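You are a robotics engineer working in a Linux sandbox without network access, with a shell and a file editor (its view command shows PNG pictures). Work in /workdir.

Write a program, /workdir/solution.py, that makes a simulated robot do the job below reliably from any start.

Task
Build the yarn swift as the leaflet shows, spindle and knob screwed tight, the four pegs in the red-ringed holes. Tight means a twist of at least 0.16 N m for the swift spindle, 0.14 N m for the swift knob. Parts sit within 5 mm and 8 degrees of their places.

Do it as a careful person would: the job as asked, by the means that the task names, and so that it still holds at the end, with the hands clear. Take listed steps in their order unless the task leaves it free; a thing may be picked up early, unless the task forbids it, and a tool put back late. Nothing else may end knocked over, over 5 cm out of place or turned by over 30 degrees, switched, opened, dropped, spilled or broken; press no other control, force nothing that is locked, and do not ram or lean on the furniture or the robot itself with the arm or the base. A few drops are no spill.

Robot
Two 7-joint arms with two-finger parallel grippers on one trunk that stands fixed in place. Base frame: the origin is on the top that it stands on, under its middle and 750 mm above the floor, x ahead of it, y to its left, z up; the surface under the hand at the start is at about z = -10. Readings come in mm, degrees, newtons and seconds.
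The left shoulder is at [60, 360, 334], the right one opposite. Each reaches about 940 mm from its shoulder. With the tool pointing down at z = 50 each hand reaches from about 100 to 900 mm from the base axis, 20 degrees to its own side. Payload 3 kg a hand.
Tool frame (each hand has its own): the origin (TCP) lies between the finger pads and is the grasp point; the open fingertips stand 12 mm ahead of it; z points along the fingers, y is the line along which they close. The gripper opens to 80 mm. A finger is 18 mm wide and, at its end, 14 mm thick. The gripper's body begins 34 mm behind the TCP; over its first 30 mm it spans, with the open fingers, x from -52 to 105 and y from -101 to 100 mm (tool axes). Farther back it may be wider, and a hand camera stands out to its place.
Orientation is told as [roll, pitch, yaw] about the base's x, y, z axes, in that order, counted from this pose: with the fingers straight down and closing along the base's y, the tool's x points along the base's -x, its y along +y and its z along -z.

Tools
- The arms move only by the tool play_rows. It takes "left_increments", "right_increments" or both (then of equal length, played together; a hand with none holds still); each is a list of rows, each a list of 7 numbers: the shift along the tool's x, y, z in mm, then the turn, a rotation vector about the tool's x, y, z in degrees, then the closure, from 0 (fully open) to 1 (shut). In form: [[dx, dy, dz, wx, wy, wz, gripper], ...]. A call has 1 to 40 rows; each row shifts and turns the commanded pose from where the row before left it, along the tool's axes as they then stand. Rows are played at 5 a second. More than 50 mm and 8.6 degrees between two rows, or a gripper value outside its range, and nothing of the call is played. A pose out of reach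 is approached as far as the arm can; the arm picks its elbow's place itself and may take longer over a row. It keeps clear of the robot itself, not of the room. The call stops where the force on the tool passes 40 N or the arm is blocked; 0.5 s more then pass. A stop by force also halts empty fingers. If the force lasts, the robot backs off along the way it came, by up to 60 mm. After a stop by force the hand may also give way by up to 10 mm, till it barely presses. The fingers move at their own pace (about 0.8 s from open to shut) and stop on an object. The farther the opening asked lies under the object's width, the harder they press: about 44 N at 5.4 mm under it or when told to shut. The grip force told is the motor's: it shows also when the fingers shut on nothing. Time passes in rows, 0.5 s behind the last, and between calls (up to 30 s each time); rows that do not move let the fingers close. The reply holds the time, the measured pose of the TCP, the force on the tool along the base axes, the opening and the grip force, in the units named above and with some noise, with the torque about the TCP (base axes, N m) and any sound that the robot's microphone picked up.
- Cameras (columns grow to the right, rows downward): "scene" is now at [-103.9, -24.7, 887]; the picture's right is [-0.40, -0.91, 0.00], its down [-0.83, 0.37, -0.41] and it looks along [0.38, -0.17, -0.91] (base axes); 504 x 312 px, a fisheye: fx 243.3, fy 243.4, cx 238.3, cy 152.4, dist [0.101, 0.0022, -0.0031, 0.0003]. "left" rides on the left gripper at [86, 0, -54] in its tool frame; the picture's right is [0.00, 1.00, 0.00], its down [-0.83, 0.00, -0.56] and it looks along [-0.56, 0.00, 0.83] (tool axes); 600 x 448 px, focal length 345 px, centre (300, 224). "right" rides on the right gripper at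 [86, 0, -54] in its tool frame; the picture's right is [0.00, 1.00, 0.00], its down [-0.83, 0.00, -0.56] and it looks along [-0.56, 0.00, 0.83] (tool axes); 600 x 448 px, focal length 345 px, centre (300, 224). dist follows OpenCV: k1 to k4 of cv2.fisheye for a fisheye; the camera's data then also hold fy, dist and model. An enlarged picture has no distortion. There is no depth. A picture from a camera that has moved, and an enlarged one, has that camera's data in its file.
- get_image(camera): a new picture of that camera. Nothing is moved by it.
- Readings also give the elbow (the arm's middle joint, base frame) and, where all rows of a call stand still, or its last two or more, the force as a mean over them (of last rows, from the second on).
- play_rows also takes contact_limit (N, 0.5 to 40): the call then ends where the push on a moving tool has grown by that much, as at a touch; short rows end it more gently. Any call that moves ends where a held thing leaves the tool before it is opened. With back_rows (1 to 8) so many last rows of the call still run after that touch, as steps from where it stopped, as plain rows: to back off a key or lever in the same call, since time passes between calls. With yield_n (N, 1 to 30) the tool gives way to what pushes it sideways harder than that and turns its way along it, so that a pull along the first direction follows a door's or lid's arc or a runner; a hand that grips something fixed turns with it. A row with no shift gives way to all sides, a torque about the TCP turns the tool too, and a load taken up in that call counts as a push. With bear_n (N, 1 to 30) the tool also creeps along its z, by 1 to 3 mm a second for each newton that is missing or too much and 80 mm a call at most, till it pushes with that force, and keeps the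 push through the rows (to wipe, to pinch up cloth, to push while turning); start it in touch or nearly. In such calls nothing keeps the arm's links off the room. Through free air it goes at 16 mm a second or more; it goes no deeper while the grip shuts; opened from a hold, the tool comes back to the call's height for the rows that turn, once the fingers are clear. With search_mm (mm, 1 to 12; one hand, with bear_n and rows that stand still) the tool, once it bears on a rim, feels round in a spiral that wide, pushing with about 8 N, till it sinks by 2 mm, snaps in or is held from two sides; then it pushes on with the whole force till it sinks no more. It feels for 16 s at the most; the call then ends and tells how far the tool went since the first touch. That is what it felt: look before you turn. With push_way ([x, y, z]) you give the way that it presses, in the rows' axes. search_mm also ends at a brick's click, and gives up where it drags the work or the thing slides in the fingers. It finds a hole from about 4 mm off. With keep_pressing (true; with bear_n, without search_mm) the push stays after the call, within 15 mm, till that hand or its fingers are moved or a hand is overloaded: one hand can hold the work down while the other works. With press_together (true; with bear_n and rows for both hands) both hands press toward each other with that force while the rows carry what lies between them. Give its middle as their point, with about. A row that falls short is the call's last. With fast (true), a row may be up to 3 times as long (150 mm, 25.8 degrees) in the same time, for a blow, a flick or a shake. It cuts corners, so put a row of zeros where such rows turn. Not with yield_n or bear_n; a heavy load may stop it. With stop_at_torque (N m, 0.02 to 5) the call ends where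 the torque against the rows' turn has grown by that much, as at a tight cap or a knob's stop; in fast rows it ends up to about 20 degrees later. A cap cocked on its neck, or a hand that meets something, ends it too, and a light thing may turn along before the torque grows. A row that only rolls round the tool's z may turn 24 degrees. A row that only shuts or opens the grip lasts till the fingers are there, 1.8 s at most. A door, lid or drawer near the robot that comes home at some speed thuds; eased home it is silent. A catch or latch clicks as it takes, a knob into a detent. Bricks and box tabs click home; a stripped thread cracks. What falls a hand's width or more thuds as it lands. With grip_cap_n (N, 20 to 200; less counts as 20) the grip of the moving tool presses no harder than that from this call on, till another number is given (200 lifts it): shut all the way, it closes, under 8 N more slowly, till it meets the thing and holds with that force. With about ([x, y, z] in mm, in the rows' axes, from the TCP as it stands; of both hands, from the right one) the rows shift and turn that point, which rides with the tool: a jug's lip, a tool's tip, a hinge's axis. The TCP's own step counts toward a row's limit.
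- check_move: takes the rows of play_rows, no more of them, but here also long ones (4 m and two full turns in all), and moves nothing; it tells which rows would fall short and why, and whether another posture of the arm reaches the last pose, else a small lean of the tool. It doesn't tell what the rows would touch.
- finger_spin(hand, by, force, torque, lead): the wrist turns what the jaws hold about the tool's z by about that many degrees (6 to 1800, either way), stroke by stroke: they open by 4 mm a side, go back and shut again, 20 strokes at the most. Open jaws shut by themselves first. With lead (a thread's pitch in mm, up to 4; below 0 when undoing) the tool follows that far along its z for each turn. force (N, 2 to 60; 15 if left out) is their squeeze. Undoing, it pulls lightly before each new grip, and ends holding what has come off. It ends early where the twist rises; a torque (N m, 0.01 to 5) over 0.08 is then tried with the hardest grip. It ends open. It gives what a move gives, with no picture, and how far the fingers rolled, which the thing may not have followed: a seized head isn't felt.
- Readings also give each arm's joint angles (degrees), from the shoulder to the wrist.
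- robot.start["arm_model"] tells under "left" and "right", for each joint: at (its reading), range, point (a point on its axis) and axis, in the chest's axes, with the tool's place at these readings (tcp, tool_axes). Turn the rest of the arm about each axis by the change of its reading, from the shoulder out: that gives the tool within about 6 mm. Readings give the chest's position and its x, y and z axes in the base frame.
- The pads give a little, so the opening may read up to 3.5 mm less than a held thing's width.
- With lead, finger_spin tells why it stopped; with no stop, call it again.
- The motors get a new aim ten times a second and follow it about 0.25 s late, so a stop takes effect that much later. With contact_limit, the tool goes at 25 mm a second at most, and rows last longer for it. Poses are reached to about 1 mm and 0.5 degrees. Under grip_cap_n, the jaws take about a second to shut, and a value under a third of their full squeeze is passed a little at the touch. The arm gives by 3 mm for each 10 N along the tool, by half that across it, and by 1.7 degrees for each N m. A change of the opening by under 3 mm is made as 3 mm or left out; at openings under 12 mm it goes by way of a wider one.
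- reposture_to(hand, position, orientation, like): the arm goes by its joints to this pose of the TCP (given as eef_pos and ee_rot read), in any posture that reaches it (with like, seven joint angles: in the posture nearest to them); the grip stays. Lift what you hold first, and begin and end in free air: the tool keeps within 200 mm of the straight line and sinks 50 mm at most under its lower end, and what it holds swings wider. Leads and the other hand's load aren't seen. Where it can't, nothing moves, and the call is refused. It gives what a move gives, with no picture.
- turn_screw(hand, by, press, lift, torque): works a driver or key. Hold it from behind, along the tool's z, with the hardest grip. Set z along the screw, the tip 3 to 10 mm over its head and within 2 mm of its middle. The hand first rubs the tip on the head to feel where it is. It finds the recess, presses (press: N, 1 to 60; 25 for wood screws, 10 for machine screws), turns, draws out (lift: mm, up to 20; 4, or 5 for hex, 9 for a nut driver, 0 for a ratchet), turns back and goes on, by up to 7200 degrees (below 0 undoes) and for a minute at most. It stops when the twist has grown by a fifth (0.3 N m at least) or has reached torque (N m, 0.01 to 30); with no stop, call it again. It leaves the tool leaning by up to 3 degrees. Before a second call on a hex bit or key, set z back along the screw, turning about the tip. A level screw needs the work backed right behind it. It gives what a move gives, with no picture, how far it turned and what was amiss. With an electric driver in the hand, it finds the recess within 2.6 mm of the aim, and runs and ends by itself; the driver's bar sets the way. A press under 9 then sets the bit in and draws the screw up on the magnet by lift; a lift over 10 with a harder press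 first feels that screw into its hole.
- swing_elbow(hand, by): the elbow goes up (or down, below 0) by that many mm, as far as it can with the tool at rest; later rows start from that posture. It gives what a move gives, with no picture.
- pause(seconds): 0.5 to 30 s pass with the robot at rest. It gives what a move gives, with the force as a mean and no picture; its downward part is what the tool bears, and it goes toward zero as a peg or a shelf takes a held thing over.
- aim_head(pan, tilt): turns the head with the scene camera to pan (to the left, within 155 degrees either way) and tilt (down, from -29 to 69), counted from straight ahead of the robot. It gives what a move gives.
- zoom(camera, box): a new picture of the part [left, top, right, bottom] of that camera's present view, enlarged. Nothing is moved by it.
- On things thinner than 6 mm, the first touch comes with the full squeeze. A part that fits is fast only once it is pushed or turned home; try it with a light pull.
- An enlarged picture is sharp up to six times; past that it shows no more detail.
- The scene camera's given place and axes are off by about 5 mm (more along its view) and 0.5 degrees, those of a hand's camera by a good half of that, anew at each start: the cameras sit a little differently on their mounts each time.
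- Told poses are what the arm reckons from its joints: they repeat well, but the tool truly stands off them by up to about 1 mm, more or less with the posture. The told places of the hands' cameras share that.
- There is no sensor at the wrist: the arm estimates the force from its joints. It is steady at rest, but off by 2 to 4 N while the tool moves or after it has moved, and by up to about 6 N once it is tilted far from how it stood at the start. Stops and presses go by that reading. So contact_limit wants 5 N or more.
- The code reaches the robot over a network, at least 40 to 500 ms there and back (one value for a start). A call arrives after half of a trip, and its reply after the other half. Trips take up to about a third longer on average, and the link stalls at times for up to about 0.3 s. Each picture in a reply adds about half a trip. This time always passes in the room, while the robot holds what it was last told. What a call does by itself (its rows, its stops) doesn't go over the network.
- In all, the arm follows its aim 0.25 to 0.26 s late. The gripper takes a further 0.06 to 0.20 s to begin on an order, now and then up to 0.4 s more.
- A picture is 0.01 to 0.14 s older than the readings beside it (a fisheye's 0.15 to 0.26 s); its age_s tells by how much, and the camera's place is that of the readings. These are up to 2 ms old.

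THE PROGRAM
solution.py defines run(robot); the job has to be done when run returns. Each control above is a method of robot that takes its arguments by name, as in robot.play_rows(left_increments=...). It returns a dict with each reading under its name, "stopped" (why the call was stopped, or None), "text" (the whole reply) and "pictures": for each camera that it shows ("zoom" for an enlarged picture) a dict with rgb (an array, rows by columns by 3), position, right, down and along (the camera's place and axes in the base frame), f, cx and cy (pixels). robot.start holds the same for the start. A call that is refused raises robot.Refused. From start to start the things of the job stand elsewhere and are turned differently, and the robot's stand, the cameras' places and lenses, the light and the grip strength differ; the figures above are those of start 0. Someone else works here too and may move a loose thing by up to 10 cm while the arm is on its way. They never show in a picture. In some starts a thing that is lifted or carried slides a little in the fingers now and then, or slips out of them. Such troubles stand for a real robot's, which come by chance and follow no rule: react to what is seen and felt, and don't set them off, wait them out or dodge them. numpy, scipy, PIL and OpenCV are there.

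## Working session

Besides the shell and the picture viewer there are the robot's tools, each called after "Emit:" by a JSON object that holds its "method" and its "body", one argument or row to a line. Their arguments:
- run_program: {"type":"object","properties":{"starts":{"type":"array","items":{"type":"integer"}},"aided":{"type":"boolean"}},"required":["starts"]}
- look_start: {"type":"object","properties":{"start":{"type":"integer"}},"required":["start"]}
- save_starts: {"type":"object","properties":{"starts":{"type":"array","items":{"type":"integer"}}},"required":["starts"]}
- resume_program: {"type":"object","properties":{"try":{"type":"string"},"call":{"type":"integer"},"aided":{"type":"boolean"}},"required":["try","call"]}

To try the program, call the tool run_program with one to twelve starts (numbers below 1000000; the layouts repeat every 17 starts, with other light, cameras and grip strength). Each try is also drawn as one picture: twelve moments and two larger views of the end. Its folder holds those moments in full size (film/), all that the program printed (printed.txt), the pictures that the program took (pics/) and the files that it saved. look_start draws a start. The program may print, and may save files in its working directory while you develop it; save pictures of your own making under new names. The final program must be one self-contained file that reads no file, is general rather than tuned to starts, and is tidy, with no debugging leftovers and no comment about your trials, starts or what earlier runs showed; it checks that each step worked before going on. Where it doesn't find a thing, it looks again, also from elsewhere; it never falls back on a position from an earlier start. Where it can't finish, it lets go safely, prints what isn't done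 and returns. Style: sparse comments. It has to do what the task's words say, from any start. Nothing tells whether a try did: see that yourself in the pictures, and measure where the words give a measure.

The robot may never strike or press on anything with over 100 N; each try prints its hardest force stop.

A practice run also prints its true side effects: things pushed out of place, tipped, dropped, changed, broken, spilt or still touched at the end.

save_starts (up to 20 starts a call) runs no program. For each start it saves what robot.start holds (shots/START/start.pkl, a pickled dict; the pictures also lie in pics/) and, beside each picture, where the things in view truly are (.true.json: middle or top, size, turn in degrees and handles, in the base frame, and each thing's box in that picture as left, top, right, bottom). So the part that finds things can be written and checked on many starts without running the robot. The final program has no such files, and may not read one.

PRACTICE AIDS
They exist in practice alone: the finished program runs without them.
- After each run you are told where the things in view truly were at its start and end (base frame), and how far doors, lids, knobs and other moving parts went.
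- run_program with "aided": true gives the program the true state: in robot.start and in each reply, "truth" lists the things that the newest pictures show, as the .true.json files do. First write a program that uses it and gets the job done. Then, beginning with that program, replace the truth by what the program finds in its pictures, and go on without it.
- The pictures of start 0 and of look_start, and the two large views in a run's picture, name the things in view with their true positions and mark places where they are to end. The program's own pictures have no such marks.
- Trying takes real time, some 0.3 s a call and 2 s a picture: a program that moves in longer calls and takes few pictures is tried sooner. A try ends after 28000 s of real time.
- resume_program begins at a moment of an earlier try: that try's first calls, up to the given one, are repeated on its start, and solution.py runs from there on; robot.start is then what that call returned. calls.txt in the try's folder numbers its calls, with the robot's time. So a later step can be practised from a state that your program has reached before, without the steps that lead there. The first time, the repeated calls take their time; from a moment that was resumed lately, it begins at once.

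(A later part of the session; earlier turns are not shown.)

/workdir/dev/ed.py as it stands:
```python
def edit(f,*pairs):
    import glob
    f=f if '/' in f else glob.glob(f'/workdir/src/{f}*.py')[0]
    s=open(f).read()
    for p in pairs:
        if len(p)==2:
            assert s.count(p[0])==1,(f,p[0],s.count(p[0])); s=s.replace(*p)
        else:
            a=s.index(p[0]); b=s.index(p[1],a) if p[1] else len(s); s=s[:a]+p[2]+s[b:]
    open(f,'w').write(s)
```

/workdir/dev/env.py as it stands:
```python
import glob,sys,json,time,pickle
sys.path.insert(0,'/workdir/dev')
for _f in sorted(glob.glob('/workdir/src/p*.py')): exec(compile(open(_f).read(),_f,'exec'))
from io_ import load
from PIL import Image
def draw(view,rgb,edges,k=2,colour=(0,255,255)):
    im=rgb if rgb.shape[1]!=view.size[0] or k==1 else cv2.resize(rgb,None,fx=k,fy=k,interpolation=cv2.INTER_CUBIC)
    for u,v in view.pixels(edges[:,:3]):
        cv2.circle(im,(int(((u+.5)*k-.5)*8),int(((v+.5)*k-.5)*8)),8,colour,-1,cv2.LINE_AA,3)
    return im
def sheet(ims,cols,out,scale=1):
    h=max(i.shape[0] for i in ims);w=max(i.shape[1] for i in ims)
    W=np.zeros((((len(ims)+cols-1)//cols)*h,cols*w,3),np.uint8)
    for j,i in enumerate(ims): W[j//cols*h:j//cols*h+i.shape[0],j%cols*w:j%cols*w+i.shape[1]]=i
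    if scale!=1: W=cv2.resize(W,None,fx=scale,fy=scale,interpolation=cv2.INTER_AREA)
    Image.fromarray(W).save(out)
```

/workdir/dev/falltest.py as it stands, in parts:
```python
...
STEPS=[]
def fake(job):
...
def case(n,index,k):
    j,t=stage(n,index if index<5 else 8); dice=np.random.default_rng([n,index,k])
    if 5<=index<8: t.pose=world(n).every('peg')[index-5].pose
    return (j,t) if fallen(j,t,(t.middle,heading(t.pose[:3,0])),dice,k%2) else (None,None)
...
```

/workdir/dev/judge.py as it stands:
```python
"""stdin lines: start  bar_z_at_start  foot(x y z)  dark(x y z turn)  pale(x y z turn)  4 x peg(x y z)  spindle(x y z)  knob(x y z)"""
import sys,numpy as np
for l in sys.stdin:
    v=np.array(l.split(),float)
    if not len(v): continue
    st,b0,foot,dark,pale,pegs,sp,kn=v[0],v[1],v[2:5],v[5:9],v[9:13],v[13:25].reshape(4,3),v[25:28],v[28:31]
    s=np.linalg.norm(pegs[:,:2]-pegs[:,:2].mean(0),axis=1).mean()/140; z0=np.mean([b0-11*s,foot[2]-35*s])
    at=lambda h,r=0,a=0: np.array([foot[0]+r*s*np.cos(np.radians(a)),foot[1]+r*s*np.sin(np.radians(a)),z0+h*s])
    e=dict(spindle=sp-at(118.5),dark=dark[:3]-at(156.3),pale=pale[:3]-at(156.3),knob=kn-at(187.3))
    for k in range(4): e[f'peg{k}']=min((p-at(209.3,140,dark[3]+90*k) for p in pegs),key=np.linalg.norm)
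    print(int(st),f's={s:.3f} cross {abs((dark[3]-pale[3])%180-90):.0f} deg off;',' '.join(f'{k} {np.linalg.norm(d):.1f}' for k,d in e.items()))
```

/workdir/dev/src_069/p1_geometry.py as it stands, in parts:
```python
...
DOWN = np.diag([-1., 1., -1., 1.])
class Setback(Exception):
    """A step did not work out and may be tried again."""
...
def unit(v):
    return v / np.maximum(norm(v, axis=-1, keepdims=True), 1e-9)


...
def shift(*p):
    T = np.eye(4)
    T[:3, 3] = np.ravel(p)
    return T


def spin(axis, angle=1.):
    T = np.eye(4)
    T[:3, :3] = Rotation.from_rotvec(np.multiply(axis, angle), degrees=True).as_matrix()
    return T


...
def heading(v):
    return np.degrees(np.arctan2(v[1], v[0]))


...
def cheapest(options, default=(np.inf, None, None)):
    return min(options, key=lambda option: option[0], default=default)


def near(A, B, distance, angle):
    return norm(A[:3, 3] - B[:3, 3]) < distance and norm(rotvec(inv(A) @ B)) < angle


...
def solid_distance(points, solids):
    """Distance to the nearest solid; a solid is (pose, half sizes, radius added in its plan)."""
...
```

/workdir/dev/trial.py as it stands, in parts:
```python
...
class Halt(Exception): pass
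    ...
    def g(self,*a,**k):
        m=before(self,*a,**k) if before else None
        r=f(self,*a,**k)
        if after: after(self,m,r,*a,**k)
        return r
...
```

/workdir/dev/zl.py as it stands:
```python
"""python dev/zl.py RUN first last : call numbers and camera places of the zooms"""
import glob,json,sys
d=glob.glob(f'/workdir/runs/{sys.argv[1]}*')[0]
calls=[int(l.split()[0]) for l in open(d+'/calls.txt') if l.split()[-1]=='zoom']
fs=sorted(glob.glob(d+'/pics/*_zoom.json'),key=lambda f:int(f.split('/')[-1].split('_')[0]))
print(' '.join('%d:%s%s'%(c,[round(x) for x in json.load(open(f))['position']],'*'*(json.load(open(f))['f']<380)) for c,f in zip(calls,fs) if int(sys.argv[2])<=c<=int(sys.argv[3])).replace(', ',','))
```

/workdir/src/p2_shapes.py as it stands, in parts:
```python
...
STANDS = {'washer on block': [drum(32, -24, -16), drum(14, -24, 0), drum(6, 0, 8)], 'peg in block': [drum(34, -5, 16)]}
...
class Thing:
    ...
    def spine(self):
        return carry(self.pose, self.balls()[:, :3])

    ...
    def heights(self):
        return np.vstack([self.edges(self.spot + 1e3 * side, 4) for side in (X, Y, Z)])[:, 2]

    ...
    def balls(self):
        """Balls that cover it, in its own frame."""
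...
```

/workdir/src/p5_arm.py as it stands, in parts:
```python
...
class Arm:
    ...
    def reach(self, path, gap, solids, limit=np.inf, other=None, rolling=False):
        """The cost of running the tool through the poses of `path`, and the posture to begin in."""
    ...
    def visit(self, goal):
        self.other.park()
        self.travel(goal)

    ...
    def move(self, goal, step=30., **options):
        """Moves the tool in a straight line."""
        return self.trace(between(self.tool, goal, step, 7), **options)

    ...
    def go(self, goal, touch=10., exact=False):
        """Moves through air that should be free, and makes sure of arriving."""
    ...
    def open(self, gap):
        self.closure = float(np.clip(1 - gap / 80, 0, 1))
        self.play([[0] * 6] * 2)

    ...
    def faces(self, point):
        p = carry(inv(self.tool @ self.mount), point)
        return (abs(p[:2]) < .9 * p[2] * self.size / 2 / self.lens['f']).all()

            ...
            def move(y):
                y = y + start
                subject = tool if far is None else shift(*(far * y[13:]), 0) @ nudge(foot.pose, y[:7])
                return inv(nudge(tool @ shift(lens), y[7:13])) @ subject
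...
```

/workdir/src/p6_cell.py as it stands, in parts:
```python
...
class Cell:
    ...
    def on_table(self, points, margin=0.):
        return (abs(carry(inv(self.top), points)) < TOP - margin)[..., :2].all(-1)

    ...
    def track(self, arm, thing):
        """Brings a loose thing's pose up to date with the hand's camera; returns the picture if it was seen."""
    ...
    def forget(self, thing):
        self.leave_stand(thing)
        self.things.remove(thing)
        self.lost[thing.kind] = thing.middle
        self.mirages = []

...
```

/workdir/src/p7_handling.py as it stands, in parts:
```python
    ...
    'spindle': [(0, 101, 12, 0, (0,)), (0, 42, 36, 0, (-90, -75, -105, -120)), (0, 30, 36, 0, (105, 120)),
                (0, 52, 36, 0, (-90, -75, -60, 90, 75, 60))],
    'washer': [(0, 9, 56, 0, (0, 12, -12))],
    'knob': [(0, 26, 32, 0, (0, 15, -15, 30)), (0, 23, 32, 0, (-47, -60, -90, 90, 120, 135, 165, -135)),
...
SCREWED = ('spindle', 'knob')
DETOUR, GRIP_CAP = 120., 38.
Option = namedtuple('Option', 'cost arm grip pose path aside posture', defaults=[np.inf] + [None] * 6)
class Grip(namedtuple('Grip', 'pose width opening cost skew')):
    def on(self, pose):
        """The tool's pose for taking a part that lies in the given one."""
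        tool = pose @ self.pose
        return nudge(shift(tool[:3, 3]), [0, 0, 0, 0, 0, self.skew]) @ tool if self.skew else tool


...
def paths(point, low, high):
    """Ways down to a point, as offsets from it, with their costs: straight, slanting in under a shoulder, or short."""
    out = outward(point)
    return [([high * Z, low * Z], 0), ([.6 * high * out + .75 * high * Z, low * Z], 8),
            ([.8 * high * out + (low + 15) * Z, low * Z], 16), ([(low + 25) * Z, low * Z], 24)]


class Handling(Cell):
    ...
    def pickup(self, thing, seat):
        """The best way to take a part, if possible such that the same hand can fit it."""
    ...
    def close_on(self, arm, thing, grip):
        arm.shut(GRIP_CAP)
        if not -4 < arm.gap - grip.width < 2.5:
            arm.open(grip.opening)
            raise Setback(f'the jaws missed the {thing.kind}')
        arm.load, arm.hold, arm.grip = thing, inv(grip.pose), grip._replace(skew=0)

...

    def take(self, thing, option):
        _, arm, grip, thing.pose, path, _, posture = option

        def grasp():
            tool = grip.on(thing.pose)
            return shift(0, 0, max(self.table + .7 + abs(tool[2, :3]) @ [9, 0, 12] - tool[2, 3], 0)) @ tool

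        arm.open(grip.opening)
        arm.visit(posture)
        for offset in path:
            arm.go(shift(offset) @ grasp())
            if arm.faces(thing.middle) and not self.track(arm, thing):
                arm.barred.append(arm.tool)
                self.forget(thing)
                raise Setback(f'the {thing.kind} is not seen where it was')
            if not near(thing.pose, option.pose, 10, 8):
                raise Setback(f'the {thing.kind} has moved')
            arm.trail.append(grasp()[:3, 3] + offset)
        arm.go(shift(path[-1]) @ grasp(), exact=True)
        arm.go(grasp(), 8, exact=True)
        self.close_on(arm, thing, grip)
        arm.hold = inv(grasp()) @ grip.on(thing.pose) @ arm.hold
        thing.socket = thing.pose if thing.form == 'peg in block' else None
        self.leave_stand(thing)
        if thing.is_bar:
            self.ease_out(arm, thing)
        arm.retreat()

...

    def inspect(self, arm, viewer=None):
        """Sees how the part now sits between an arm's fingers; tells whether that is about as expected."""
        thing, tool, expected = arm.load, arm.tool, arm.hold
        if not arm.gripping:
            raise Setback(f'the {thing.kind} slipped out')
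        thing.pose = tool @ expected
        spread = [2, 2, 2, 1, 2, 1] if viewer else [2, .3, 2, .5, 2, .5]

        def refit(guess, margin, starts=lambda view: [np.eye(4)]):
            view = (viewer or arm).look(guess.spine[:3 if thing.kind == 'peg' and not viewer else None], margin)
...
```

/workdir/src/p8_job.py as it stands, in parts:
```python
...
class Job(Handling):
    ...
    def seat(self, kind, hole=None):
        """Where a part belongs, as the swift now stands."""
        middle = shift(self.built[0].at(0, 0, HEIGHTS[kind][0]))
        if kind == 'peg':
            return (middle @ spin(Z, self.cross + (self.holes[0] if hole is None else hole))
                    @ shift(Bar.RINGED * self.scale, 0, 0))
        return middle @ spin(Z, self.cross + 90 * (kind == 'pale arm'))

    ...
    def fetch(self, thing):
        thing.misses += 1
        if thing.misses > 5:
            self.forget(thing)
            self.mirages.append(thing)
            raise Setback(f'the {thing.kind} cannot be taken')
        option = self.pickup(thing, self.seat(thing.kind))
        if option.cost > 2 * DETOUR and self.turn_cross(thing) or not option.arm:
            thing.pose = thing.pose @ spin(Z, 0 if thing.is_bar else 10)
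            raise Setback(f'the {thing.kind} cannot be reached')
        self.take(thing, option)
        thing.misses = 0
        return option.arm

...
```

View /workdir/runs/085_start296/film.png

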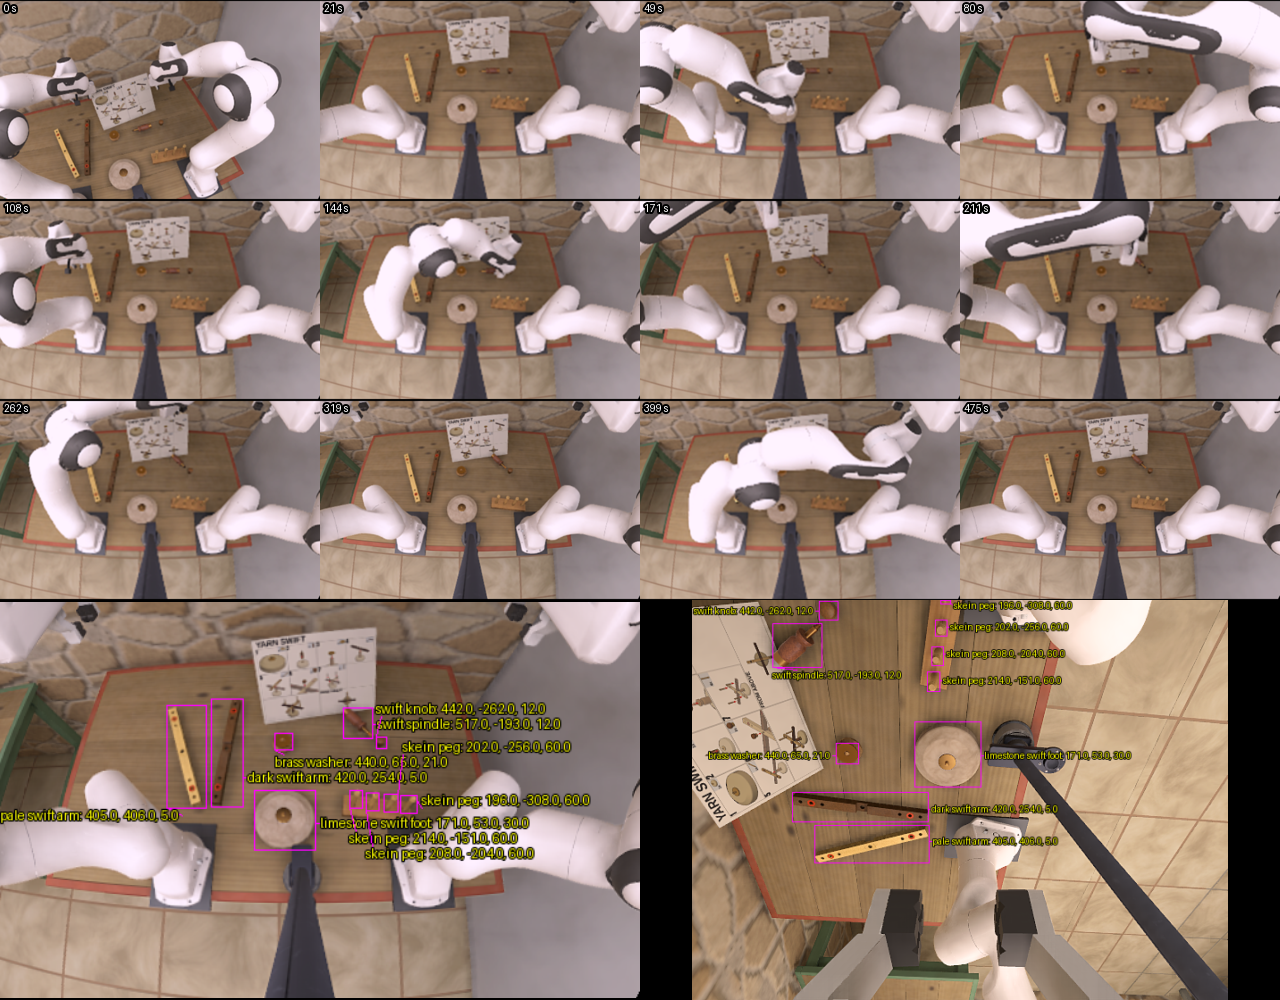

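```bash
cd /workdir; python dev/judge.py <<'E'
287 11 357 243 35 356 242 160 -29 356 242 160 -119 232 311 216 426 367 215 481 174 215 286 117 215 357 243 122 357 243 192
288 9 351 133 32 351 133 153 -76 351 133 153 14 219 99 206 385 1 206 484 167 206 318 266 206 351 133 115 351 133 184
289 2 281 -1 27 281 0 156 -135 280 0 156 -45 384 102 213 177 103 212 177 -103 213 385 -105 212 281 -1 116 281 -1 189
290 3 408 264 25 408 264 138 -30 408 264 138 60 298 328 188 472 374 187 344 153 187 519 200 187 408 264 103 408 264 167
E
python dev/zl.py 085_start296 120 300; cat src/p1*; sed -n 75,160p src/p4*; cat dev/drops.py dev/falltest.py dev/fall.sh
```

```text
287 s=1.019 cross 0 deg off; spindle 1.7 dark 1.8 pale 1.8 knob 1.6 peg0 2.3 peg1 2.3 peg2 3.3 peg3 3.1
288 s=0.977 cross 0 deg off; spindle 1.2 dark 2.3 pale 2.3 knob 3.0 peg0 3.7 peg1 3.7 peg2 3.6 peg3 3.7
289 s=1.046 cross 0 deg off; spindle 1.7 dark 2.4 pale 2.6 knob 2.7 peg0 4.0 peg1 2.8 peg2 3.8 peg3 2.8
290 s=0.912 cross 0 deg off; spindle 1.9 dark 2.4 pale 2.4 knob 3.1 peg0 3.1 peg1 3.1 peg2 4.1 peg3 3.1
125:[288,71,424]* 131:[-102,0,885]* 132:[-102,0,885] 133:[-102,0,885] 134:[-102,0,885] 135:[-102,0,885] 136:[-102,0,885] 137:[-102,0,885] 141:[430,-285,284] 144:[694,-194,424]* 151:[98,-70,284] 152:[98,-70,284]* 158:[-102,0,885]* 159:[-102,0,885] 160:[-102,0,885] 161:[-102,0,885] 162:[-102,0,885] 163:[-102,0,885] 164:[-102,0,885] 168:[414,235,424]* 171:[316,-15,424]* 176:[415,-194,424]* 179:[316,-446,424]* 184:[415,414,424]* 188:[190,717,425]* 194:[695,-193,424]* 198:[381,-277,284] 199:[381,-277,284]* 202:[96,-72,284] 203:[96,-72,284]* 209:[-102,0,885]* 210:[-102,0,885] 211:[-102,0,885] 212:[-102,0,885] 213:[-102,0,885] 214:[-102,0,885] 215:[-102,0,885] 219:[430,-285,284] 222:[694,-194,424]* 229:[211,-172,284] 230:[211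,-172,284]* 236:[-102,0,885]* 237:[-102,0,885] 238:[-102,0,885] 239:[-102,0,885] 240:[-102,0,885] 241:[-102,0,885] 242:[-102,0,885] 246:[414,235,424]* 249:[315,-16,424]* 254:[415,-194,424]* 257:[316,-446,424]* 262:[414,415,424]* 266:[190,718,424]* 272:[695,-194,424]* 276:[382,-276,284] 277:[382,-276,284]* 280:[96,-72,284] 281:[96,-72,284]* 287:[-102,0,885]* 288:[-102,0,885] 289:[-102,0,885] 290:[-102,0,885] 291:[-102,0,885] 292:[-102,0,885] 293:[-102,0,885] 297:[430,-285,284]
"""Builds the yarn swift: spindle, washer, dark arm, pale arm, knob and four pegs.

Things are found by matching the edges of their shapes in the pictures. Each move is planned
against a model of the arms and the things, and each step is checked by sight or touch.
Lengths are in mm, angles in degrees, poses are 4 x 4 matrices in the base frame.
"""
import itertools
from collections import namedtuple
from contextlib import suppress

import cv2
import numpy as np
from numpy.linalg import inv, norm
from scipy.sparse.csgraph import dijkstra
from scipy.spatial import cKDTree
from scipy.spatial.transform import Rotation

X, Y, Z = np.eye(3)
DOWN = np.diag([-1., 1., -1., 1.])


class Setback(Exception):
    """A step did not work out and may be tried again."""


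# ---------------------------------------------------------------- geometry

def unit(v):
    return v / np.maximum(norm(v, axis=-1, keepdims=True), 1e-9)


def dot(a, b):
    return (a * b).sum(-1)


def shift(*p):
    T = np.eye(4)
    T[:3, 3] = np.ravel(p)
    return T


def spin(axis, angle=1.):
    T = np.eye(4)
    T[:3, :3] = Rotation.from_rotvec(np.multiply(axis, angle), degrees=True).as_matrix()
    return T


def frame(origin, z, x):
    T = shift(origin)
    z = unit(np.array(z, float))
    x = unit(x - z * dot(z, np.array(x)))
    T[:3, :3] = np.stack([x, np.cross(z, x), z], 1)
    return T


def carry(T, points):
    return np.asarray(points) @ np.swapaxes(T[..., :3, :3], -1, -2) + (
        T[..., None, :3, 3] if T.ndim > 2 else T[:3, 3])


def carry_edges(T, edges):
    return np.hstack([carry(T, edges[:, :3]), edges[:, 3:] @ T[:3, :3].T])


def rotvec(T):
    return Rotation.from_matrix(T[..., :3, :3]).as_rotvec(degrees=True)


def heading(v):
    return np.degrees(np.arctan2(v[1], v[0]))


def lean(T):
    return np.degrees(np.arccos(np.clip(T[2, 2], -1, 1)))


def cheapest(options, default=(np.inf, None, None)):
    return min(options, key=lambda option: option[0], default=default)


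def near(A, B, distance, angle):
    return norm(A[:3, 3] - B[:3, 3]) < distance and norm(rotvec(inv(A) @ B)) < angle


def between(A, B, step, angle=8.):
    """Poses on the straight way from A to B, both included."""
    turn, way = rotvec(inv(A) @ B), B[:3, 3] - A[:3, 3]
    count = int(np.ceil(max(norm(way) / step, norm(turn) / angle, 1)))
    return [shift(way * t) @ A @ spin(turn, t) for t in np.linspace(0, 1, count + 1)]


def solid_distance(points, solids):
    """Distance to the nearest solid; a solid is (pose, half sizes, radius added in its plan)."""
    if not solids:
        return np.full(points.shape[:-1], 1e3)
    poses, half, radius = (np.array(part, np.float32) for part in zip(*solids))
    flat = points.reshape(-1, 3).astype(np.float32)
    local = np.swapaxes(poses[:, :3, :3], 1, 2) @ (flat.T - poses[:, :3, 3:])
    x, y, z = np.swapaxes(abs(local) - half[..., None], 0, 1)

    def corner(a, b):
        return np.sqrt(np.maximum(a, 0) ** 2 + np.maximum(b, 0) ** 2) + np.minimum(np.maximum(a, b), 0)
    return corner(corner(x, y) - radius[:, None], z).min(0).reshape(points.shape[:-1])


def drum(radius, low, high, x=0., y=0.):
    return shift(x, y, (low + high) / 2), np.array([0, 0, (high - low) / 2]), radius


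def brick(low, high, radius=0.):
    return shift(np.add(low, high) / 2), np.subtract(high, low) / 2, radius

    """Kinematics of one arm, for many postures at once."""

    def __init__(self, side):
        self.shoulder = np.array([60., 360. * side, 334.])
        self.sense = np.array([-side, 1] * 3 + [-side], float)

    def chain(self, q):
        """A point on each joint's axis, the axes, and the tool's pose."""
        q = np.atleast_2d(q) * self.sense
        axes = [np.tile(Y, (len(q), 1)), np.tile(Z, (len(q), 1))]
        for angle in q.T:
            axes.append(turned(axes[-2], axes[-1], angle))
        _, a1, a2, a3, a4, a5, a6, z, y = axes
        shoulder = self.shoulder + 0 * a1
        elbow = shoulder + UPPER_ARM * a3 + ELBOW * np.cross(a4, a3)
        wrist = elbow + FOREARM * a5 - ELBOW * np.cross(a4, a5)
        flange = wrist - WRIST * np.cross(a6, z)
        tool = np.tile(np.eye(4), (len(q), 1, 1))
        tool[:, :3] = np.stack([np.cross(y, z), y, z, flange + HAND * z], -1)
        return (np.stack([shoulder] * 3 + [elbow, wrist, wrist, flange], 1),
                np.stack([a1, a2, a3, a4, a5, a6, z], 1), tool)

    def balls(self, q):
        """Balls that cover the links, the shoulder's two first, and the tool's pose."""
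        points, axes, tool = self.chain(q)
        joint, along, offset, radius = np.array([
            (0, 1, -65, 60), (0, 1, 65, 60), (0, 2, 220, 62), (3, 3, -45, 62), (3, 3, 45, 62),
            (4, 4, -290, 62), (4, 4, -210, 62), (4, 4, -130, 62), (4, 5, -50, 55), (4, 5, 50, 55)]).T
        middle = points[:, joint] + axes[:, along] * offset[:, None]
        return np.dstack([middle, radius + 0 * middle[..., 0], 40 + 0 * middle[..., 0]]), tool

    def postures(self, T, step=2.):
        """All postures that put the tool at T, stepping through the last joint."""
        q7 = np.tile(np.arange(LOWEST[6], HIGHEST[6], step) * self.sense[6], 2)
        branch = np.repeat([1, -1], len(q7) // 2)
        x, y, z, p = T[:3].T
        cos, sin = np.cos(np.radians(q7))[:, None], np.sin(np.radians(q7))[:, None]
        x6, a6 = cos * x - sin * y, sin * x + cos * y
        span = p - HAND * z + WRIST * x6 - self.shoulder
        a, b = UPPER_ARM * FOREARM - ELBOW ** 2, (UPPER_ARM + FOREARM) * ELBOW
        with np.errstate(invalid='ignore'):
            stretch = (dot(span, span) - UPPER_ARM ** 2 - FOREARM ** 2) / 2 - ELBOW ** 2
            q4 = np.arctan2(b, a) + np.arccos(stretch / np.hypot(a, b))
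            cos, sin = np.cos(q4)[:, None], np.sin(q4)[:, None]
            ahead = UPPER_ARM * cos + ELBOW * sin + FOREARM
            q6 = np.arctan2(-dot(span, x6), span @ z) + branch * np.arccos(
                ahead[:, 0] / np.hypot(dot(span, x6), span @ z))
        a5 = np.cos(q6)[:, None] * z - np.sin(q6)[:, None] * x6
        across = (span - ahead * a5) / (ELBOW * cos - UPPER_ARM * sin - ELBOW)
        a4, a3 = np.cross(a5, across), cos * a5 - sin * across
        found = []
        for way in (1, -1):
            q1 = np.arctan2(way * a3[:, 1], way * a3[:, 0])
            a2 = np.stack([-np.sin(q1), np.cos(q1), 0 * q1], 1)
            found.append(np.stack([
                np.degrees(q1), way * np.degrees(np.arccos(np.clip(a3[:, 2], -1, 1))),
                signed_angle(a2, a4, a3), np.degrees(q4), signed_angle(a4, a6, a5),
                (np.degrees(q6) + 90) % 360 - 90, q7], 1))
        q = np.vstack(found) * self.sense
        return q[((q > LOWEST) & (q < HIGHEST)).all(1)]

    def follow(self, q, T):
        """The postures after a short move of the tool to T, and by how much they miss it."""
        for _ in range(3):
            points, axes, tool = self.chain(q)
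            miss = np.hstack([(T[:3, 3] - tool[:, :3, 3]) / 300, np.radians(rotvec(T @ inv(tool)))])
            J = np.dstack([np.cross(axes, tool[:, None, :3, 3] - points) / 300, axes])
            step = J @ np.linalg.solve(np.swapaxes(J, 1, 2) @ J + 1e-4 * np.eye(6), miss[..., None])
            q = q + np.degrees(step[..., 0]) * self.sense
        return q, norm(miss, axis=1) * 300


def strain(q):
    """How awkward a posture is: elbow swung aside, or joints near their ends."""
    room = np.minimum(q - LOWEST, HIGHEST - q) - [6, 6, 6, 3, 6, 6, 6]
    cost = (abs(q) @ [.02, 0, .15, 0, .1, 0, 0]
            + 12 * (np.clip(1 - room / [25, 15, 25, 8, 25, 20, 25], 0, 1) ** 2).sum(-1))
    return cost + .15 * np.maximum(abs(q[..., 0]) - 100, 0) + np.where(room.min(-1) < 0, np.inf, 0)

"""Practice only: opens the jaws once during the lift, to rehearse finding a part again."""
DROPS={}; ASIDE=6
def with_drops(chance):
    take=Job.take
    def t(self,thing,option):
        arm=option.arm; dice=DROPS.setdefault('dice',np.random.default_rng(int(abs(self.table)*1e6)))
        close=self.leave_stand
        def c(*a):
            close(*a)
            if arm.load and thing.kind not in DROPS and DROPS.setdefault(thing.kind,dice.random()<chance.get(thing.kind,0)):
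                up=arm.trail[0]-arm.tool[:3,3]; arm.move(shift(arm.trail.pop()-arm.tool[:3,3])@arm.tool,15)
                arm.move(shift((arm.trail[0]-arm.tool[:3,3])*.35+dice.normal(0,ASIDE,3)*[1,1,0])@arm.tool,15); log('GAP let go',thing.kind)
                T=arm.tool
                if thing.kind=='knob': arm.move(T@spin(Y,40))
                arm.open(arm.gap+12); arm.shut(GRIP_CAP); arm.move(T)
        self.leave_stand=c
        try: take(self,thing,option)
        finally: del self.leave_stand
    Job.take=t
"""Offline: can a part that has fallen anywhere be brought to its seat? Kinematics only, no vision."""
__name__='x'; exec(open('/workdir/dev/plantest.py').read())
import os
np.set_printoptions(precision=0,suppress=True,linewidth=200)
STEPS=[]
def fake(job):
    job.readings=dict(job.readings)
    def put(arm,q):
        T=arm.linkage.chain(q)[2][0]; R=job.readings; n=arm.name
        R[n+'_joint angles']=list(q); R[n+'_eef_pos']=list(T[:3,3]); R[n+'_ee_rot']=list(Rotation.from_matrix((T@DOWN)[:3,:3]).as_euler('xyz',degrees=True))
    def call(name,**k):
        for arm in job.arms:
            if name=='reposture_to' and k['hand']==arm.name: put(arm,np.array(k['like']))
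            rows=k.get(arm.name+'_increments')
            if rows:
                T,q=arm.tool,arm.joints[None]
                for r in rows:
                    if any(r[:6]): T=T@shift(r[:3])@spin(r[3:6]); q=arm.linkage.follow(q,T)[0]
                put(arm,q[0]); job.readings[arm.name+'_finger_gap']=80*(1-arm.closure) if arm.closure<1 else arm.width
            if arm.load: arm.load.pose=arm.tool@arm.hold
        return {'stopped':None}
    job.call=call
    for a in job.arms: put(a,REST); a.trail=[]; a.barred=[]; a.load=None; a.closure=0.; job.readings[a.name+'_finger_gap']=80
Job.track=lambda s,a,t:True
Job.find_swift=lambda s,a:(a.retreat(),STEPS.append("turn%.0f"%s.cross))
Job.inspect=lambda s,a,v=None:True
_c=Job.close_on
def _close(s,a,t,g): a.width=g.width; _c(s,a,t,g); STEPS.append('%s%d'%(a.name[0].upper(),[np.allclose(g.pose,h.pose) for h in grips(t)].index(True)))
Job.close_on=_close
_s=Job.set_down
def _sd(s,a,seat): STEPS.append('down'); _s(s,a,seat)
Job.set_down=_sd
class Done(Exception): pass
def _ins(s,t,o): o.arm.visit(o.posture); raise Done
Job.insert=_ins
CROSS={}
def stage(n,index):
    j=world(n,Job); fake(j)
    for i,kind in enumerate(ORDER[:index+1]):
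        if kind=='dark arm':
            f=f'/tmp/cross{n}.json'
            if not os.path.exists(f): j.choose_cross(); json.dump(j.cross,open(f,'w'))
            j.cross=json.load(open(f)); j.choose_cross=lambda:True
        t=j.loose(kind)[0]
        j.leave_stand(t)
        if i==index: return j,t
        t.pose=j.seat(kind); j.built.append(t)
        if kind=='peg': j.holes.pop(0)
def fallen(j,t,home,dice,far):
    rests=[T for form,T,_,_ in RESTS[t.kind] if form==t.kind]
    rests={'peg':rests[:1],'spindle':rests[:1],'knob':rests[1:]*2+rests[:1],'washer':rests[:1]}.get(t.kind,rests[:1]*2+rests)
    for _ in range(500):
        T=scaled(rests[dice.integers(len(rests))],j.scale)
        p=home[0]+(j.seat(t.kind)[:3,3]-home[0])*dice.random()*far+dice.normal(0,45,3)
        t.pose=spin(Z,home[1]+dice.normal(0,20) if t.is_bar else dice.uniform(0,360))@T
        t.pose=shift(*(p-t.middle)[:2],j.table)@t.pose
        b=t.balls()[:,3]
        if j.on_table(t.spine,20).all() and (solid_distance(t.spine,j.solids([t]))>b).all(): return True
def attempt(j,t):
    fake(j); STEPS.clear(); j.setbacks=0; t.misses=0
    if t not in j.things: j.things.append(t)
    loose=j.loose; j.loose=lambda kind:[t] if kind==t.kind else loose(kind)
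    try:
        while j.setbacks<5:
            try: j.add(t.kind)
            except Done: return True
            except Setback as e: j.setbacks+=1; STEPS.append(str(e)[-14:].replace(' ','_')) if not STEPS or STEPS[-1]!=str(e)[-14:].replace(' ','_') else 0; j.recover()
    finally: del j.loose
def case(n,index,k):
    j,t=stage(n,index if index<5 else 8); dice=np.random.default_rng([n,index,k])
    if 5<=index<8: t.pose=world(n).every('peg')[index-5].pose
    return (j,t) if fallen(j,t,(t.middle,heading(t.pose[:3,0])),dice,k%2) else (None,None)
def plan_view(j,t,label):
    g=np.mgrid[260:-260:-2,260:-260:-2].transpose(1,2,0)+t.middle[:2]; im=np.full(g.shape[:2]+(3,),255,np.uint8)
    P=lambda z:np.dstack([g,np.full(g.shape[:2],j.table+z)])
    im[~j.on_table(P(0))]=(230,230,255)
    im[solid_distance(P(60),KEEP_OUT[1])<0]=(255,235,200)
    for z,c in ((3,(190,190,190)),(15,(170,170,170)),(45,(130,130,130)),(100,(70,70,70))): im[solid_distance(P(z),j.solids([t]))<0]=c
    m=solid_distance(P(156*j.scale),j.solids([t]))<0; im[m]=im[m]//2+np.uint8([0,40,127])
    im[solid_distance(P(t.middle[2]-j.table),t.solids())<0]=(255,0,0)
    cv2.putText(im,label,(3,14),0,.45,(0,120,0),1); im[0]=im[:,0]=0; return im
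if sys.argv[1:] and sys.argv[1]=='show':
    L=[l.split() for l in sys.stdin]
    sheet([plan_view(*case(*map(int,l[1:4])),' '.join(l[1:4])) for l in L],6,'/tmp/s.png')
if sys.argv[1:] and sys.argv[1]=='all':
    for n in eval(sys.argv[2]):
        for index in eval(sys.argv[3]):
            for k in eval(sys.argv[4]):
                j,t=case(n,index,k)
                if j:
                    p=t.middle; t0=time.time(); ok=attempt(j,t)
                    print('ok  ' if ok else 'FAIL',n,index,k,t.kind,p[:2],*STEPS,'%.0fs'%(time.time()-t0),flush=True)
export OMP_NUM_THREADS=1 OPENBLAS_NUM_THREADS=1
python dev/falltest.py all "range(0,17,2)" "$1" "$2" > /tmp/g0.txt 2>&1 &
python dev/falltest.py all "range(1,17,2)" "$1" "$2" > /tmp/g1.txt 2>&1; wait
cat /tmp/g[01].txt | awk '{k=$3" "($4%2?"far":"near"); n[k]++; if($1=="FAIL")f[k]++} END{for(k in n)print k,f[k]+0"/"n[k]}' | sort | tr '\n' ';'
```

```bash
cd /workdir; cat dev/plantest.py | head -40; cp /tmp/g0.txt /tmp/g0_old.txt; cp /tmp/g1.txt /tmp/g1_old.txt; cat /tmp/g[01].txt | awk '{k=$3" "($4%2?"far":"near"); n[k]++; if($1=="FAIL")f[k]++; s+=$NF} END{for(k in n)print k,f[k]+0"/"n[k]; print s}' | sort | tr '\n' ';'; ls /tmp/cross*.json | wc -l; cp -r src dev/src_083
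```

```text
exec(open('/workdir/dev/env.py').read()); exec(open('/workdir/dev/aid.py').read())
def world(n,cls=None):
    r=Replay('021_start111'); c=(cls or Handling)(r); c.readings=r.shots[0]['readings']
    c.things,s=true_things(layout(n)); c.scale=s; foot=c.every('foot')[0]; c.table=foot.spot[2]; foot.pose=shift(foot.spot); c.built=[foot]; c.floor=c.table+140
    x,y,a=[(380,0,-3),(350,280,6),(280,60,-40),(360,140,6),(390,190,1),(350,245,6),(380,-235,4),(380,110,0),(380,40,-1),(410,70,-4),(390,60,-6),(350,190,-3),(400,60,1),(400,130,-3),(370,-70,1),(390,220,3),(400,140,-1)][n%17]
    c.top=shift(x,y,0)@spin(Z,a); c.walls=place_solids(c.top,WALLS)
    P=c.every('peg')
    while len(P)<4:
        P.append(P[-1].moved(shift(P[-1].spot-P[-2].spot))); c.things.append(P[-1])
    return c
if __name__=='__main__':
  for n in map(int,sys.argv[1:]):
    c=world(n); foot=c.built[0]; s=c.scale; t=time.time()
    def show(th,seats):
        o=c.pickup(th,seats)
        return ('%s%.0f/%d'%(o.arm.name[0].upper(),o.cost,[g.cost==o.grip.cost and np.allclose(g.pose,o.grip.pose) for g in grips(th)].index(True))).replace('/0','') if o.arm else 'NONE'
    out=[]
    for kind,h in (('spindle',60),('washer',141.3)):
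        th=c.every(kind)[0]; seat=shift(foot.at(0,0,h)); out.append(show(th,seat)); th.pose=seat; th.form=kind; c.built.append(th)
    print(n,foot.spot[:2],*out,end='')
    old=[(t_,t_.pose,t_.form) for t_ in c.things]
    for yaw in (0,30,60):
        out=[]
        for kind,h,a in (('dark arm',145.3,0),('pale arm',145.3,90),('knob',169.3,0)):
            th=c.every(kind)[0]; seat=shift(foot.at(0,0,h))@spin(Z,yaw+a); out.append(show(th,seat)); th.pose=seat
        for k,th in enumerate(c.every('peg')):
            seat=shift(foot.at(0,0,151.3))@spin(Z,yaw+90*k)@shift(140*s,0,0); out.append(show(th,seat)); th.pose=seat; th.form='peg'
        print(' |',*out,end='' if yaw<60 else ' %.0fs\n'%(time.time()-t))
        for t_,p,f in old: t_.pose=p; t_.form=f
1924;4 near 5/34;5 near 6/34;8 near 2/34;17
```

```bash
cd /workdir; time timeout 570 bash dev/fall.sh "[0]" "range(8)"; cat /tmp/g[01].txt > /tmp/base0.txt; grep FAIL /tmp/base0.txt; grep FAIL /tmp/base0.txt | python dev/falltest.py show
```

```text
0 far 12/68;0 near 1/68;FAIL 0 0 5 spindle [ 252. -110.] not_be_reached 2s
FAIL 0 0 7 spindle [145. -21.] not_be_reached 2s
FAIL 2 0 7 spindle [238.  26.] not_be_reached 2s
FAIL 4 0 7 spindle [346. -47.] not_be_reached 1s
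FAIL 6 0 5 spindle [ 364. -164.] not_be_reached 1s
FAIL 8 0 1 spindle [ 428. -107.] not_be_reached 2s
FAIL 8 0 5 spindle [ 432. -153.] not_be_reached 2s
FAIL 10 0 7 spindle [315. 141.] not_be_reached 1s
FAIL 16 0 1 spindle [402.  25.] not_be_reached 1s
FAIL 16 0 6 spindle [ 552. -117.] not_be_reached 2s
FAIL 7 0 5 spindle [261. -12.] not_be_reached 2s
FAIL 11 0 3 spindle [271. 228.] not_be_reached 1s
FAIL 13 0 3 spindle [294. 127.] not_be_reached 1s
real	2m8.493s
user	3m58.340s
sys	0m1.105s
```

View /tmp/s.png

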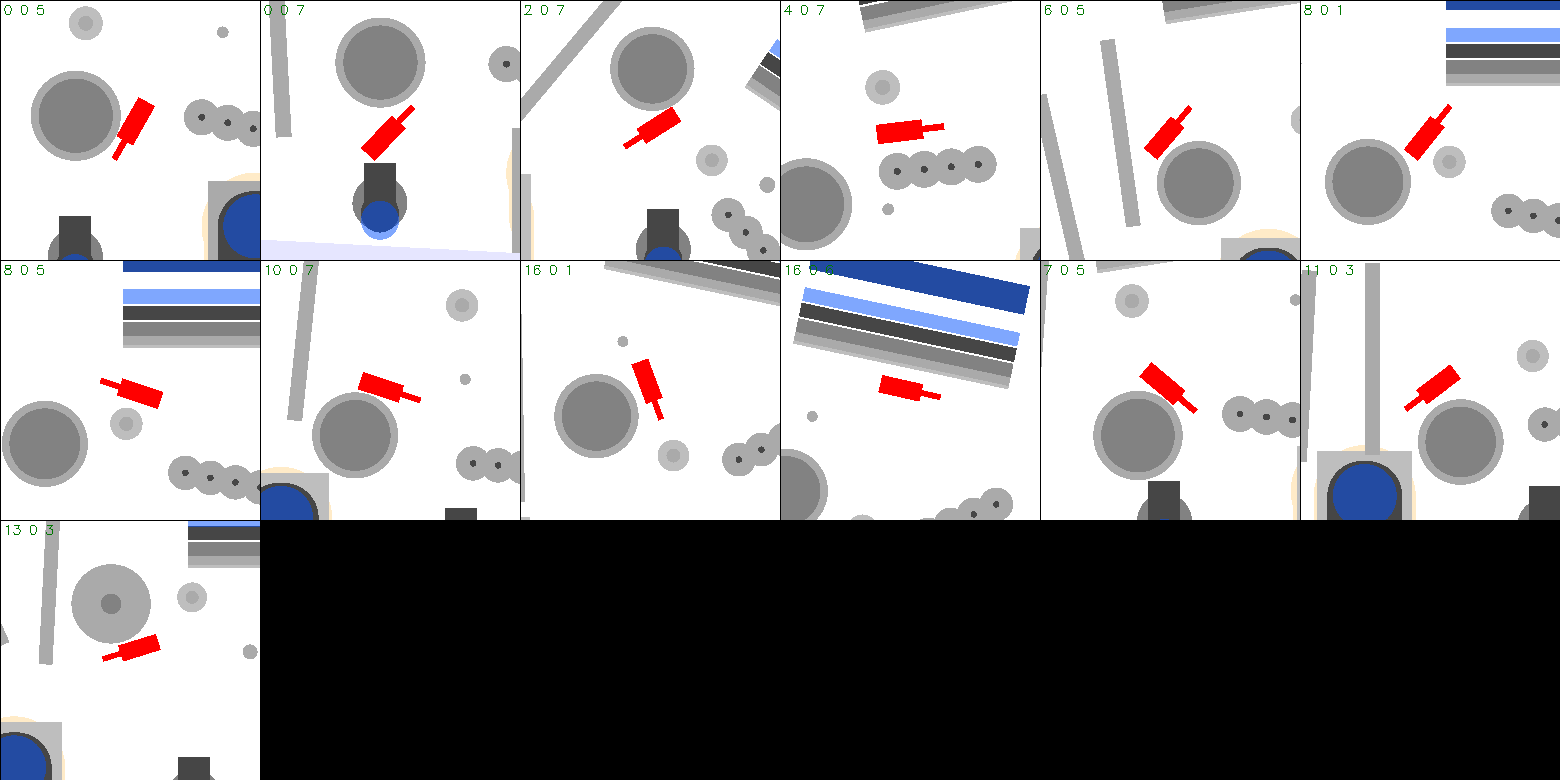

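```bash
cd /workdir; python - <<'E'
exec(open('/workdir/dev/ed.py').read())
edit('p7',("""                (0, 52, 36, 0, (-90, -75, -60, 90, 75, 60))],
""","""                (0, 52, 36, 0, (-90, -75, -60, 90, 75, 60)),
                *((0, height, width, 0, (-90, 90, 120, -60)) for height, width in ((80, 36), (101, 12), (7, 32)))],
"""),
("""    def take(self, thing, option):
        _, arm, grip, thing.pose, path, _, posture = option

        def grasp():
            tool = grip.on(thing.pose)
            return shift(0, 0, max(self.table + .7 + abs(tool[2, :3]) @ [9, 0, 12] - tool[2, 3], 0)) @ tool

        arm.open(grip.opening)
        arm.visit(posture)
        for offset in path:
            arm.go(shift(offset) @ grasp())
            if arm.faces(thing.middle) and not self.track(arm, thing):
                arm.barred.append(arm.tool)
                self.forget(thing)
                raise Setback(f'the {thing.kind} is not seen where it was')
            if not near(thing.pose, option.pose, 10, 8):
                raise Setback(f'the {thing.kind} has moved')
            arm.trail.append(grasp()[:3, 3] + offset)
        arm.go(shift(path[-1]) @ grasp(), exact=True)
        arm.go(grasp(), 8, exact=True)
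        self.close_on(arm, thing, grip)
        arm.hold = inv(grasp()) @ grip.on(thing.pose) @ arm.hold
""","""    def over_table(self, tool, room):
        \"\"\"A pose of the tool, raised if need be so that the fingertips have this room under them.\"\"\"
        return shift(0, 0, max(self.table + room + abs(tool[2, :3]) @ [9, 0, 12] - tool[2, 3], 0)) @ tool

    def descend(self, thing, option):
        \"\"\"Brings a hand down to a loose part, with an eye on it; returns the pose that it went to.\"\"\"
        _, arm, grip, thing.pose, path, _, posture = option

        def goal():
            return self.over_table(grip.on(thing.pose), .7)

        arm.open(grip.opening)
        arm.visit(posture)
        for offset in path:
            arm.go(shift(offset) @ goal())
            if arm.faces(thing.middle) and not self.track(arm, thing):
                arm.barred.append(arm.tool)
                self.forget(thing)
                raise Setback(f'the {thing.kind} is not seen where it was')
            if not near(thing.pose, option.pose, 10, 8):
                raise Setback(f'the {thing.kind} has moved')
            arm.trail.append(goal()[:3, 3] + offset)
        arm.go(shift(path[-1]) @ goal(), exact=True)
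        arm.go(goal(), 8, exact=True)
        return goal()

    def take(self, thing, option):
        arm, grip = option.arm, option.grip
        tool = self.descend(thing, option)
        self.close_on(arm, thing, grip)
        arm.hold = inv(tool) @ grip.on(thing.pose) @ arm.hold
"""),
("""    def inspect(self, arm, viewer=None):
""","""    def pushing(self, thing, push, solids):
        \"\"\"The best way to get the jaws down behind a part and to move them on by `push`.\"\"\"
        line = thing.middle - np.arange(0, 240, 2)[:, None] * unit(push)
        behind, best = line[np.argmax(solid_distance(line, thing.solids()) > PUSH_START)], Option()
        ways = paths(behind, thing.heights.max() - self.table + 25, 170)
        for (path, extra), tilt, turn, arm in itertools.product(ways, (0, 20, -20, 45, -45), range(4), self.arms):
            tool = self.over_table(shift(*behind[:2], self.table) @ spin(Z, heading(push) + 90 * turn)
                                   @ DOWN @ spin(Y, tilt), (behind[2] - self.table) / 3)
            extra += .3 * abs(tilt)
            if extra < best.cost:
                cost, q = arm.reach([shift(stop) @ tool for stop in (*path, 0 * Z, push)], 0, solids, best.cost - extra)
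                grip = Grip(inv(thing.pose) @ tool, 0, 0, 0, 0)
                best = cheapest([best, Option(cost + extra, arm, grip, thing.pose, path, push, q)])
        return best

    def shove(self, thing, seat):
        \"\"\"Pushes a hemmed-in part over the table with shut jaws, to where it can be taken.\"\"\"
        solids, best, span = self.solids([thing]), Option(), (thing.spine[-1] - thing.spine[0])[:2]
        room = min(solid_distance(thing.spine, solids).min() - 2, .6 * thing.balls()[0, 3])
        for length, angle in itertools.product((50, 90, 140, 200, 280), range(0, 360, 90 if norm(span) > 40 else 30)):
            push = spin(Z, heading(span) + angle)[:3, 0] * length
            swept = thing.spine + np.linspace(0, push, 30)[:, None]
            if length < best.cost and solid_distance(swept, solids).min() > room and self.on_table(swept[-1], 80).all():
                option = self.pushing(thing, push, solids)
                if option.cost + length < best.cost:
                    thing.pose = shift(push - 12 * unit(push)) @ option.pose
                    onward = self.pickup(thing, seat).cost / 4
                    thing.pose = option.pose
                    best = cheapest([best, option._replace(cost=option.cost + length + onward)])
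        if best.arm:
            tool = self.descend(thing, best)
            best.arm.trail.append(tool[:3, 3])
            best.arm.move(shift(best.aside) @ tool, 3, contact_limit=12)
            thing.pose = best.arm.tool @ inv(tool) @ thing.pose
            self.forget(thing)

    def inspect(self, arm, viewer=None):
"""),
("DETOUR, GRIP_CAP = 120., 38.","DETOUR, GRIP_CAP, PUSH_START = 120., 38., 24."))
edit('p8',("""            thing.pose = thing.pose @ spin(Z, 0 if thing.is_bar else 10)
""","""            thing.pose = thing.pose @ spin(Z, 0 if thing.is_bar else 10)
            if thing.misses > 3 and thing.form not in STANDS:
                self.shove(thing, self.seat(thing.kind))
"""))
edit('/workdir/dev/falltest.py',("Job.inspect=lambda","Job.forget=lambda s,t:(STEPS.append('SHOVED'),setattr(t,'misses',0),setattr(s,'setbacks',s.setbacks-2))\nJob.inspect=lambda"))
E
time timeout 570 bash dev/fall.sh "[0]" "range(8)"; cat /tmp/g[01].txt > /tmp/new0.txt; grep -F -f <(grep FAIL /tmp/base0.txt | cut -c5-20) /tmp/new0.txt; grep -c Error /tmp/new0.txt
```

```text
0 far 1/68;0 near 1/68;ok   0 0 5 spindle [ 252. -110.] L21 R0 1s
FAIL 0 0 7 spindle [145. -21.] not_be_reached 5s
ok   2 0 7 spindle [238.  26.] L14 down L1 R0 21s
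ok   4 0 7 spindle [346. -47.] L23 R0 2s
ok   6 0 5 spindle [ 364. -164.] R18 down R1 L0 17s
ok   8 0 1 spindle [ 428. -107.] L22 R0 2s
ok   8 0 5 spindle [ 432. -153.] L22 R0 2s
ok   10 0 7 spindle [315. 141.] L17 down L1 R0 18s
ok   16 0 1 spindle [402.  25.] L22 R0 1s
FAIL 16 0 6 spindle [ 552. -117.] not_be_reached 6s
ok   7 0 5 spindle [261. -12.] L23 R0 2s
ok   11 0 3 spindle [271. 228.] L23 R0 2s
ok   13 0 3 spindle [294. 127.] L23 R0 2s
0
real	4m29.467s
user	7m39.598s
sys	0m1.151s
```

```bash
cd /workdir; cat > /tmp/t3.py <<'E'
import sys; A=[int(a) for a in sys.argv[1:]]; sys.argv=sys.argv[:1]
exec(open('/workdir/dev/falltest.py').read())
j,t=case(*A); fake(j)
p,k=j.pushing,j.pickup
def P(t,push,s):
    o=p(t,push,s); print('push',push,'%.0f'%o.cost); return o
def K(t,s):
    o=k(t,s); print('   pickup',t.middle,'%.0f'%o.cost); return o
j.pushing=P; j.pickup=K
j.shove(t,j.seat(t.kind)); print(STEPS)
E
python /tmp/t3.py 16 0 6; python /tmp/t3.py 0 0 7
```

```text
push [-11. -49.   0.] 1
   pickup [ 543. -154.   15.] inf
push [11. 49.  0.] 1
   pickup [560. -79.  15.] inf
push [-49.  11.   0.] inf
push [-20. -88.   0.] 1
   pickup [ 535. -193.   15.] inf
push [20. 88.  0.] 1
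   pickup [569. -40.  15.] inf
push [-88.  20.   0.] inf
push [ -31. -137.    0.] 1
   pickup [ 524. -241.   15.] inf
push [ 31. 137.   0.] 1
   pickup [580.   8.  15.] inf
push [-137.   31.    0.] inf
push [ -44. -195.    0.] 1
   pickup [ 510. -300.   15.] 186
push [ 44. 195.   0.] 1
   pickup [593.  67.  15.] inf
push [-195.   44.    0.] inf
push [ 36. -34.   0.] inf
push [-36.  34.   0.] 36
   pickup [118.   5.   9.] inf
push [-34. -36.   0.] inf
push [ 65. -62.   0.] inf
push [-65.  62.   0.] inf
push [102. -96.   0.] inf
push [-102.   96.    0.] inf
push [ 145. -137.    0.] inf
push [ 204. -192.    0.] inf
[]Traceback (most recent call last):
  File "/tmp/t3.py", line 10, in <module>
    j.shove(t,j.seat(t.kind)); print(STEPS)
    ~~~~~~~^^^^^^^^^^^^^^^^^^
  File "/workdir/src/p7_handling.py", line 207, in shove
    tool = self.descend(thing, best)
  File "/workdir/src/p7_handling.py", line 144, in descend
    arm.open(grip.opening)
    ~~~~~~~~^^^^^^^^^^^^^^
  File "/workdir/src/p5_arm.py", line 263, in open
    self.play([[0] * 6] * 2)
    ~~~~~~~~~^^^^^^^^^^^^^^^
  File "/workdir/src/p5_arm.py", line 200, in play
    reply = self.cell.call('play_rows', **{f'{self.name}_increments': rows[first:first + 40]}, **options)
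  File "<string>", line 19, in call
AttributeError: 'Arm' object has no attribute 'width'
```

```bash
cd /workdir; python - <<'E'
exec(open('/workdir/dev/ed.py').read())
edit('p8',("""            thing.pose = thing.pose @ spin(Z, 0 if thing.is_bar else 10)
            if thing.misses > 3 and""","""            if not thing.is_bar and abs(thing.pose[2, 2]) > .9:
                thing.pose = thing.pose @ spin(Z, 10)
            if thing.misses > 3 and"""))
edit('/workdir/dev/falltest.py',("if arm.closure<1 else arm.width","if arm.closure<1 else getattr(arm,'width',0)*('grip_cap_n' in k or bool(arm.load))"))
E
grep -n "put(a,REST)" dev/falltest.py
cat > /tmp/all.sh <<'E'
cd /workdir
bash dev/fall.sh "[0,1,4,5,8,2,3]" "range(4)" > /tmp/summary.txt; cat /tmp/g[01].txt > /tmp/newall.txt
E
nohup bash /tmp/all.sh >/dev/null 2>&1 &
cp solution.py /tmp/keep.py; cat > solution.py <<'E'
exec(open('/workdir/dev/trial.py').read())
STOP['built']=1
E
sed -n 118,126p runs/085_start296/calls.txt
```

```text
23:    for a in job.arms: put(a,REST); a.trail=[]; a.barred=[]; a.load=None; a.closure=0.; job.readings[a.name+'_finger_gap']=80
118 156.6 s zoom
119 156.8 s zoom
120 159.8 s reposture_to
121 161.2 s play_rows
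122 162.6 s play_rows
123 164.0 s reposture_to
124 164.8 s play_rows
125 164.8 s zoom
126 171.1 s reposture_to
```

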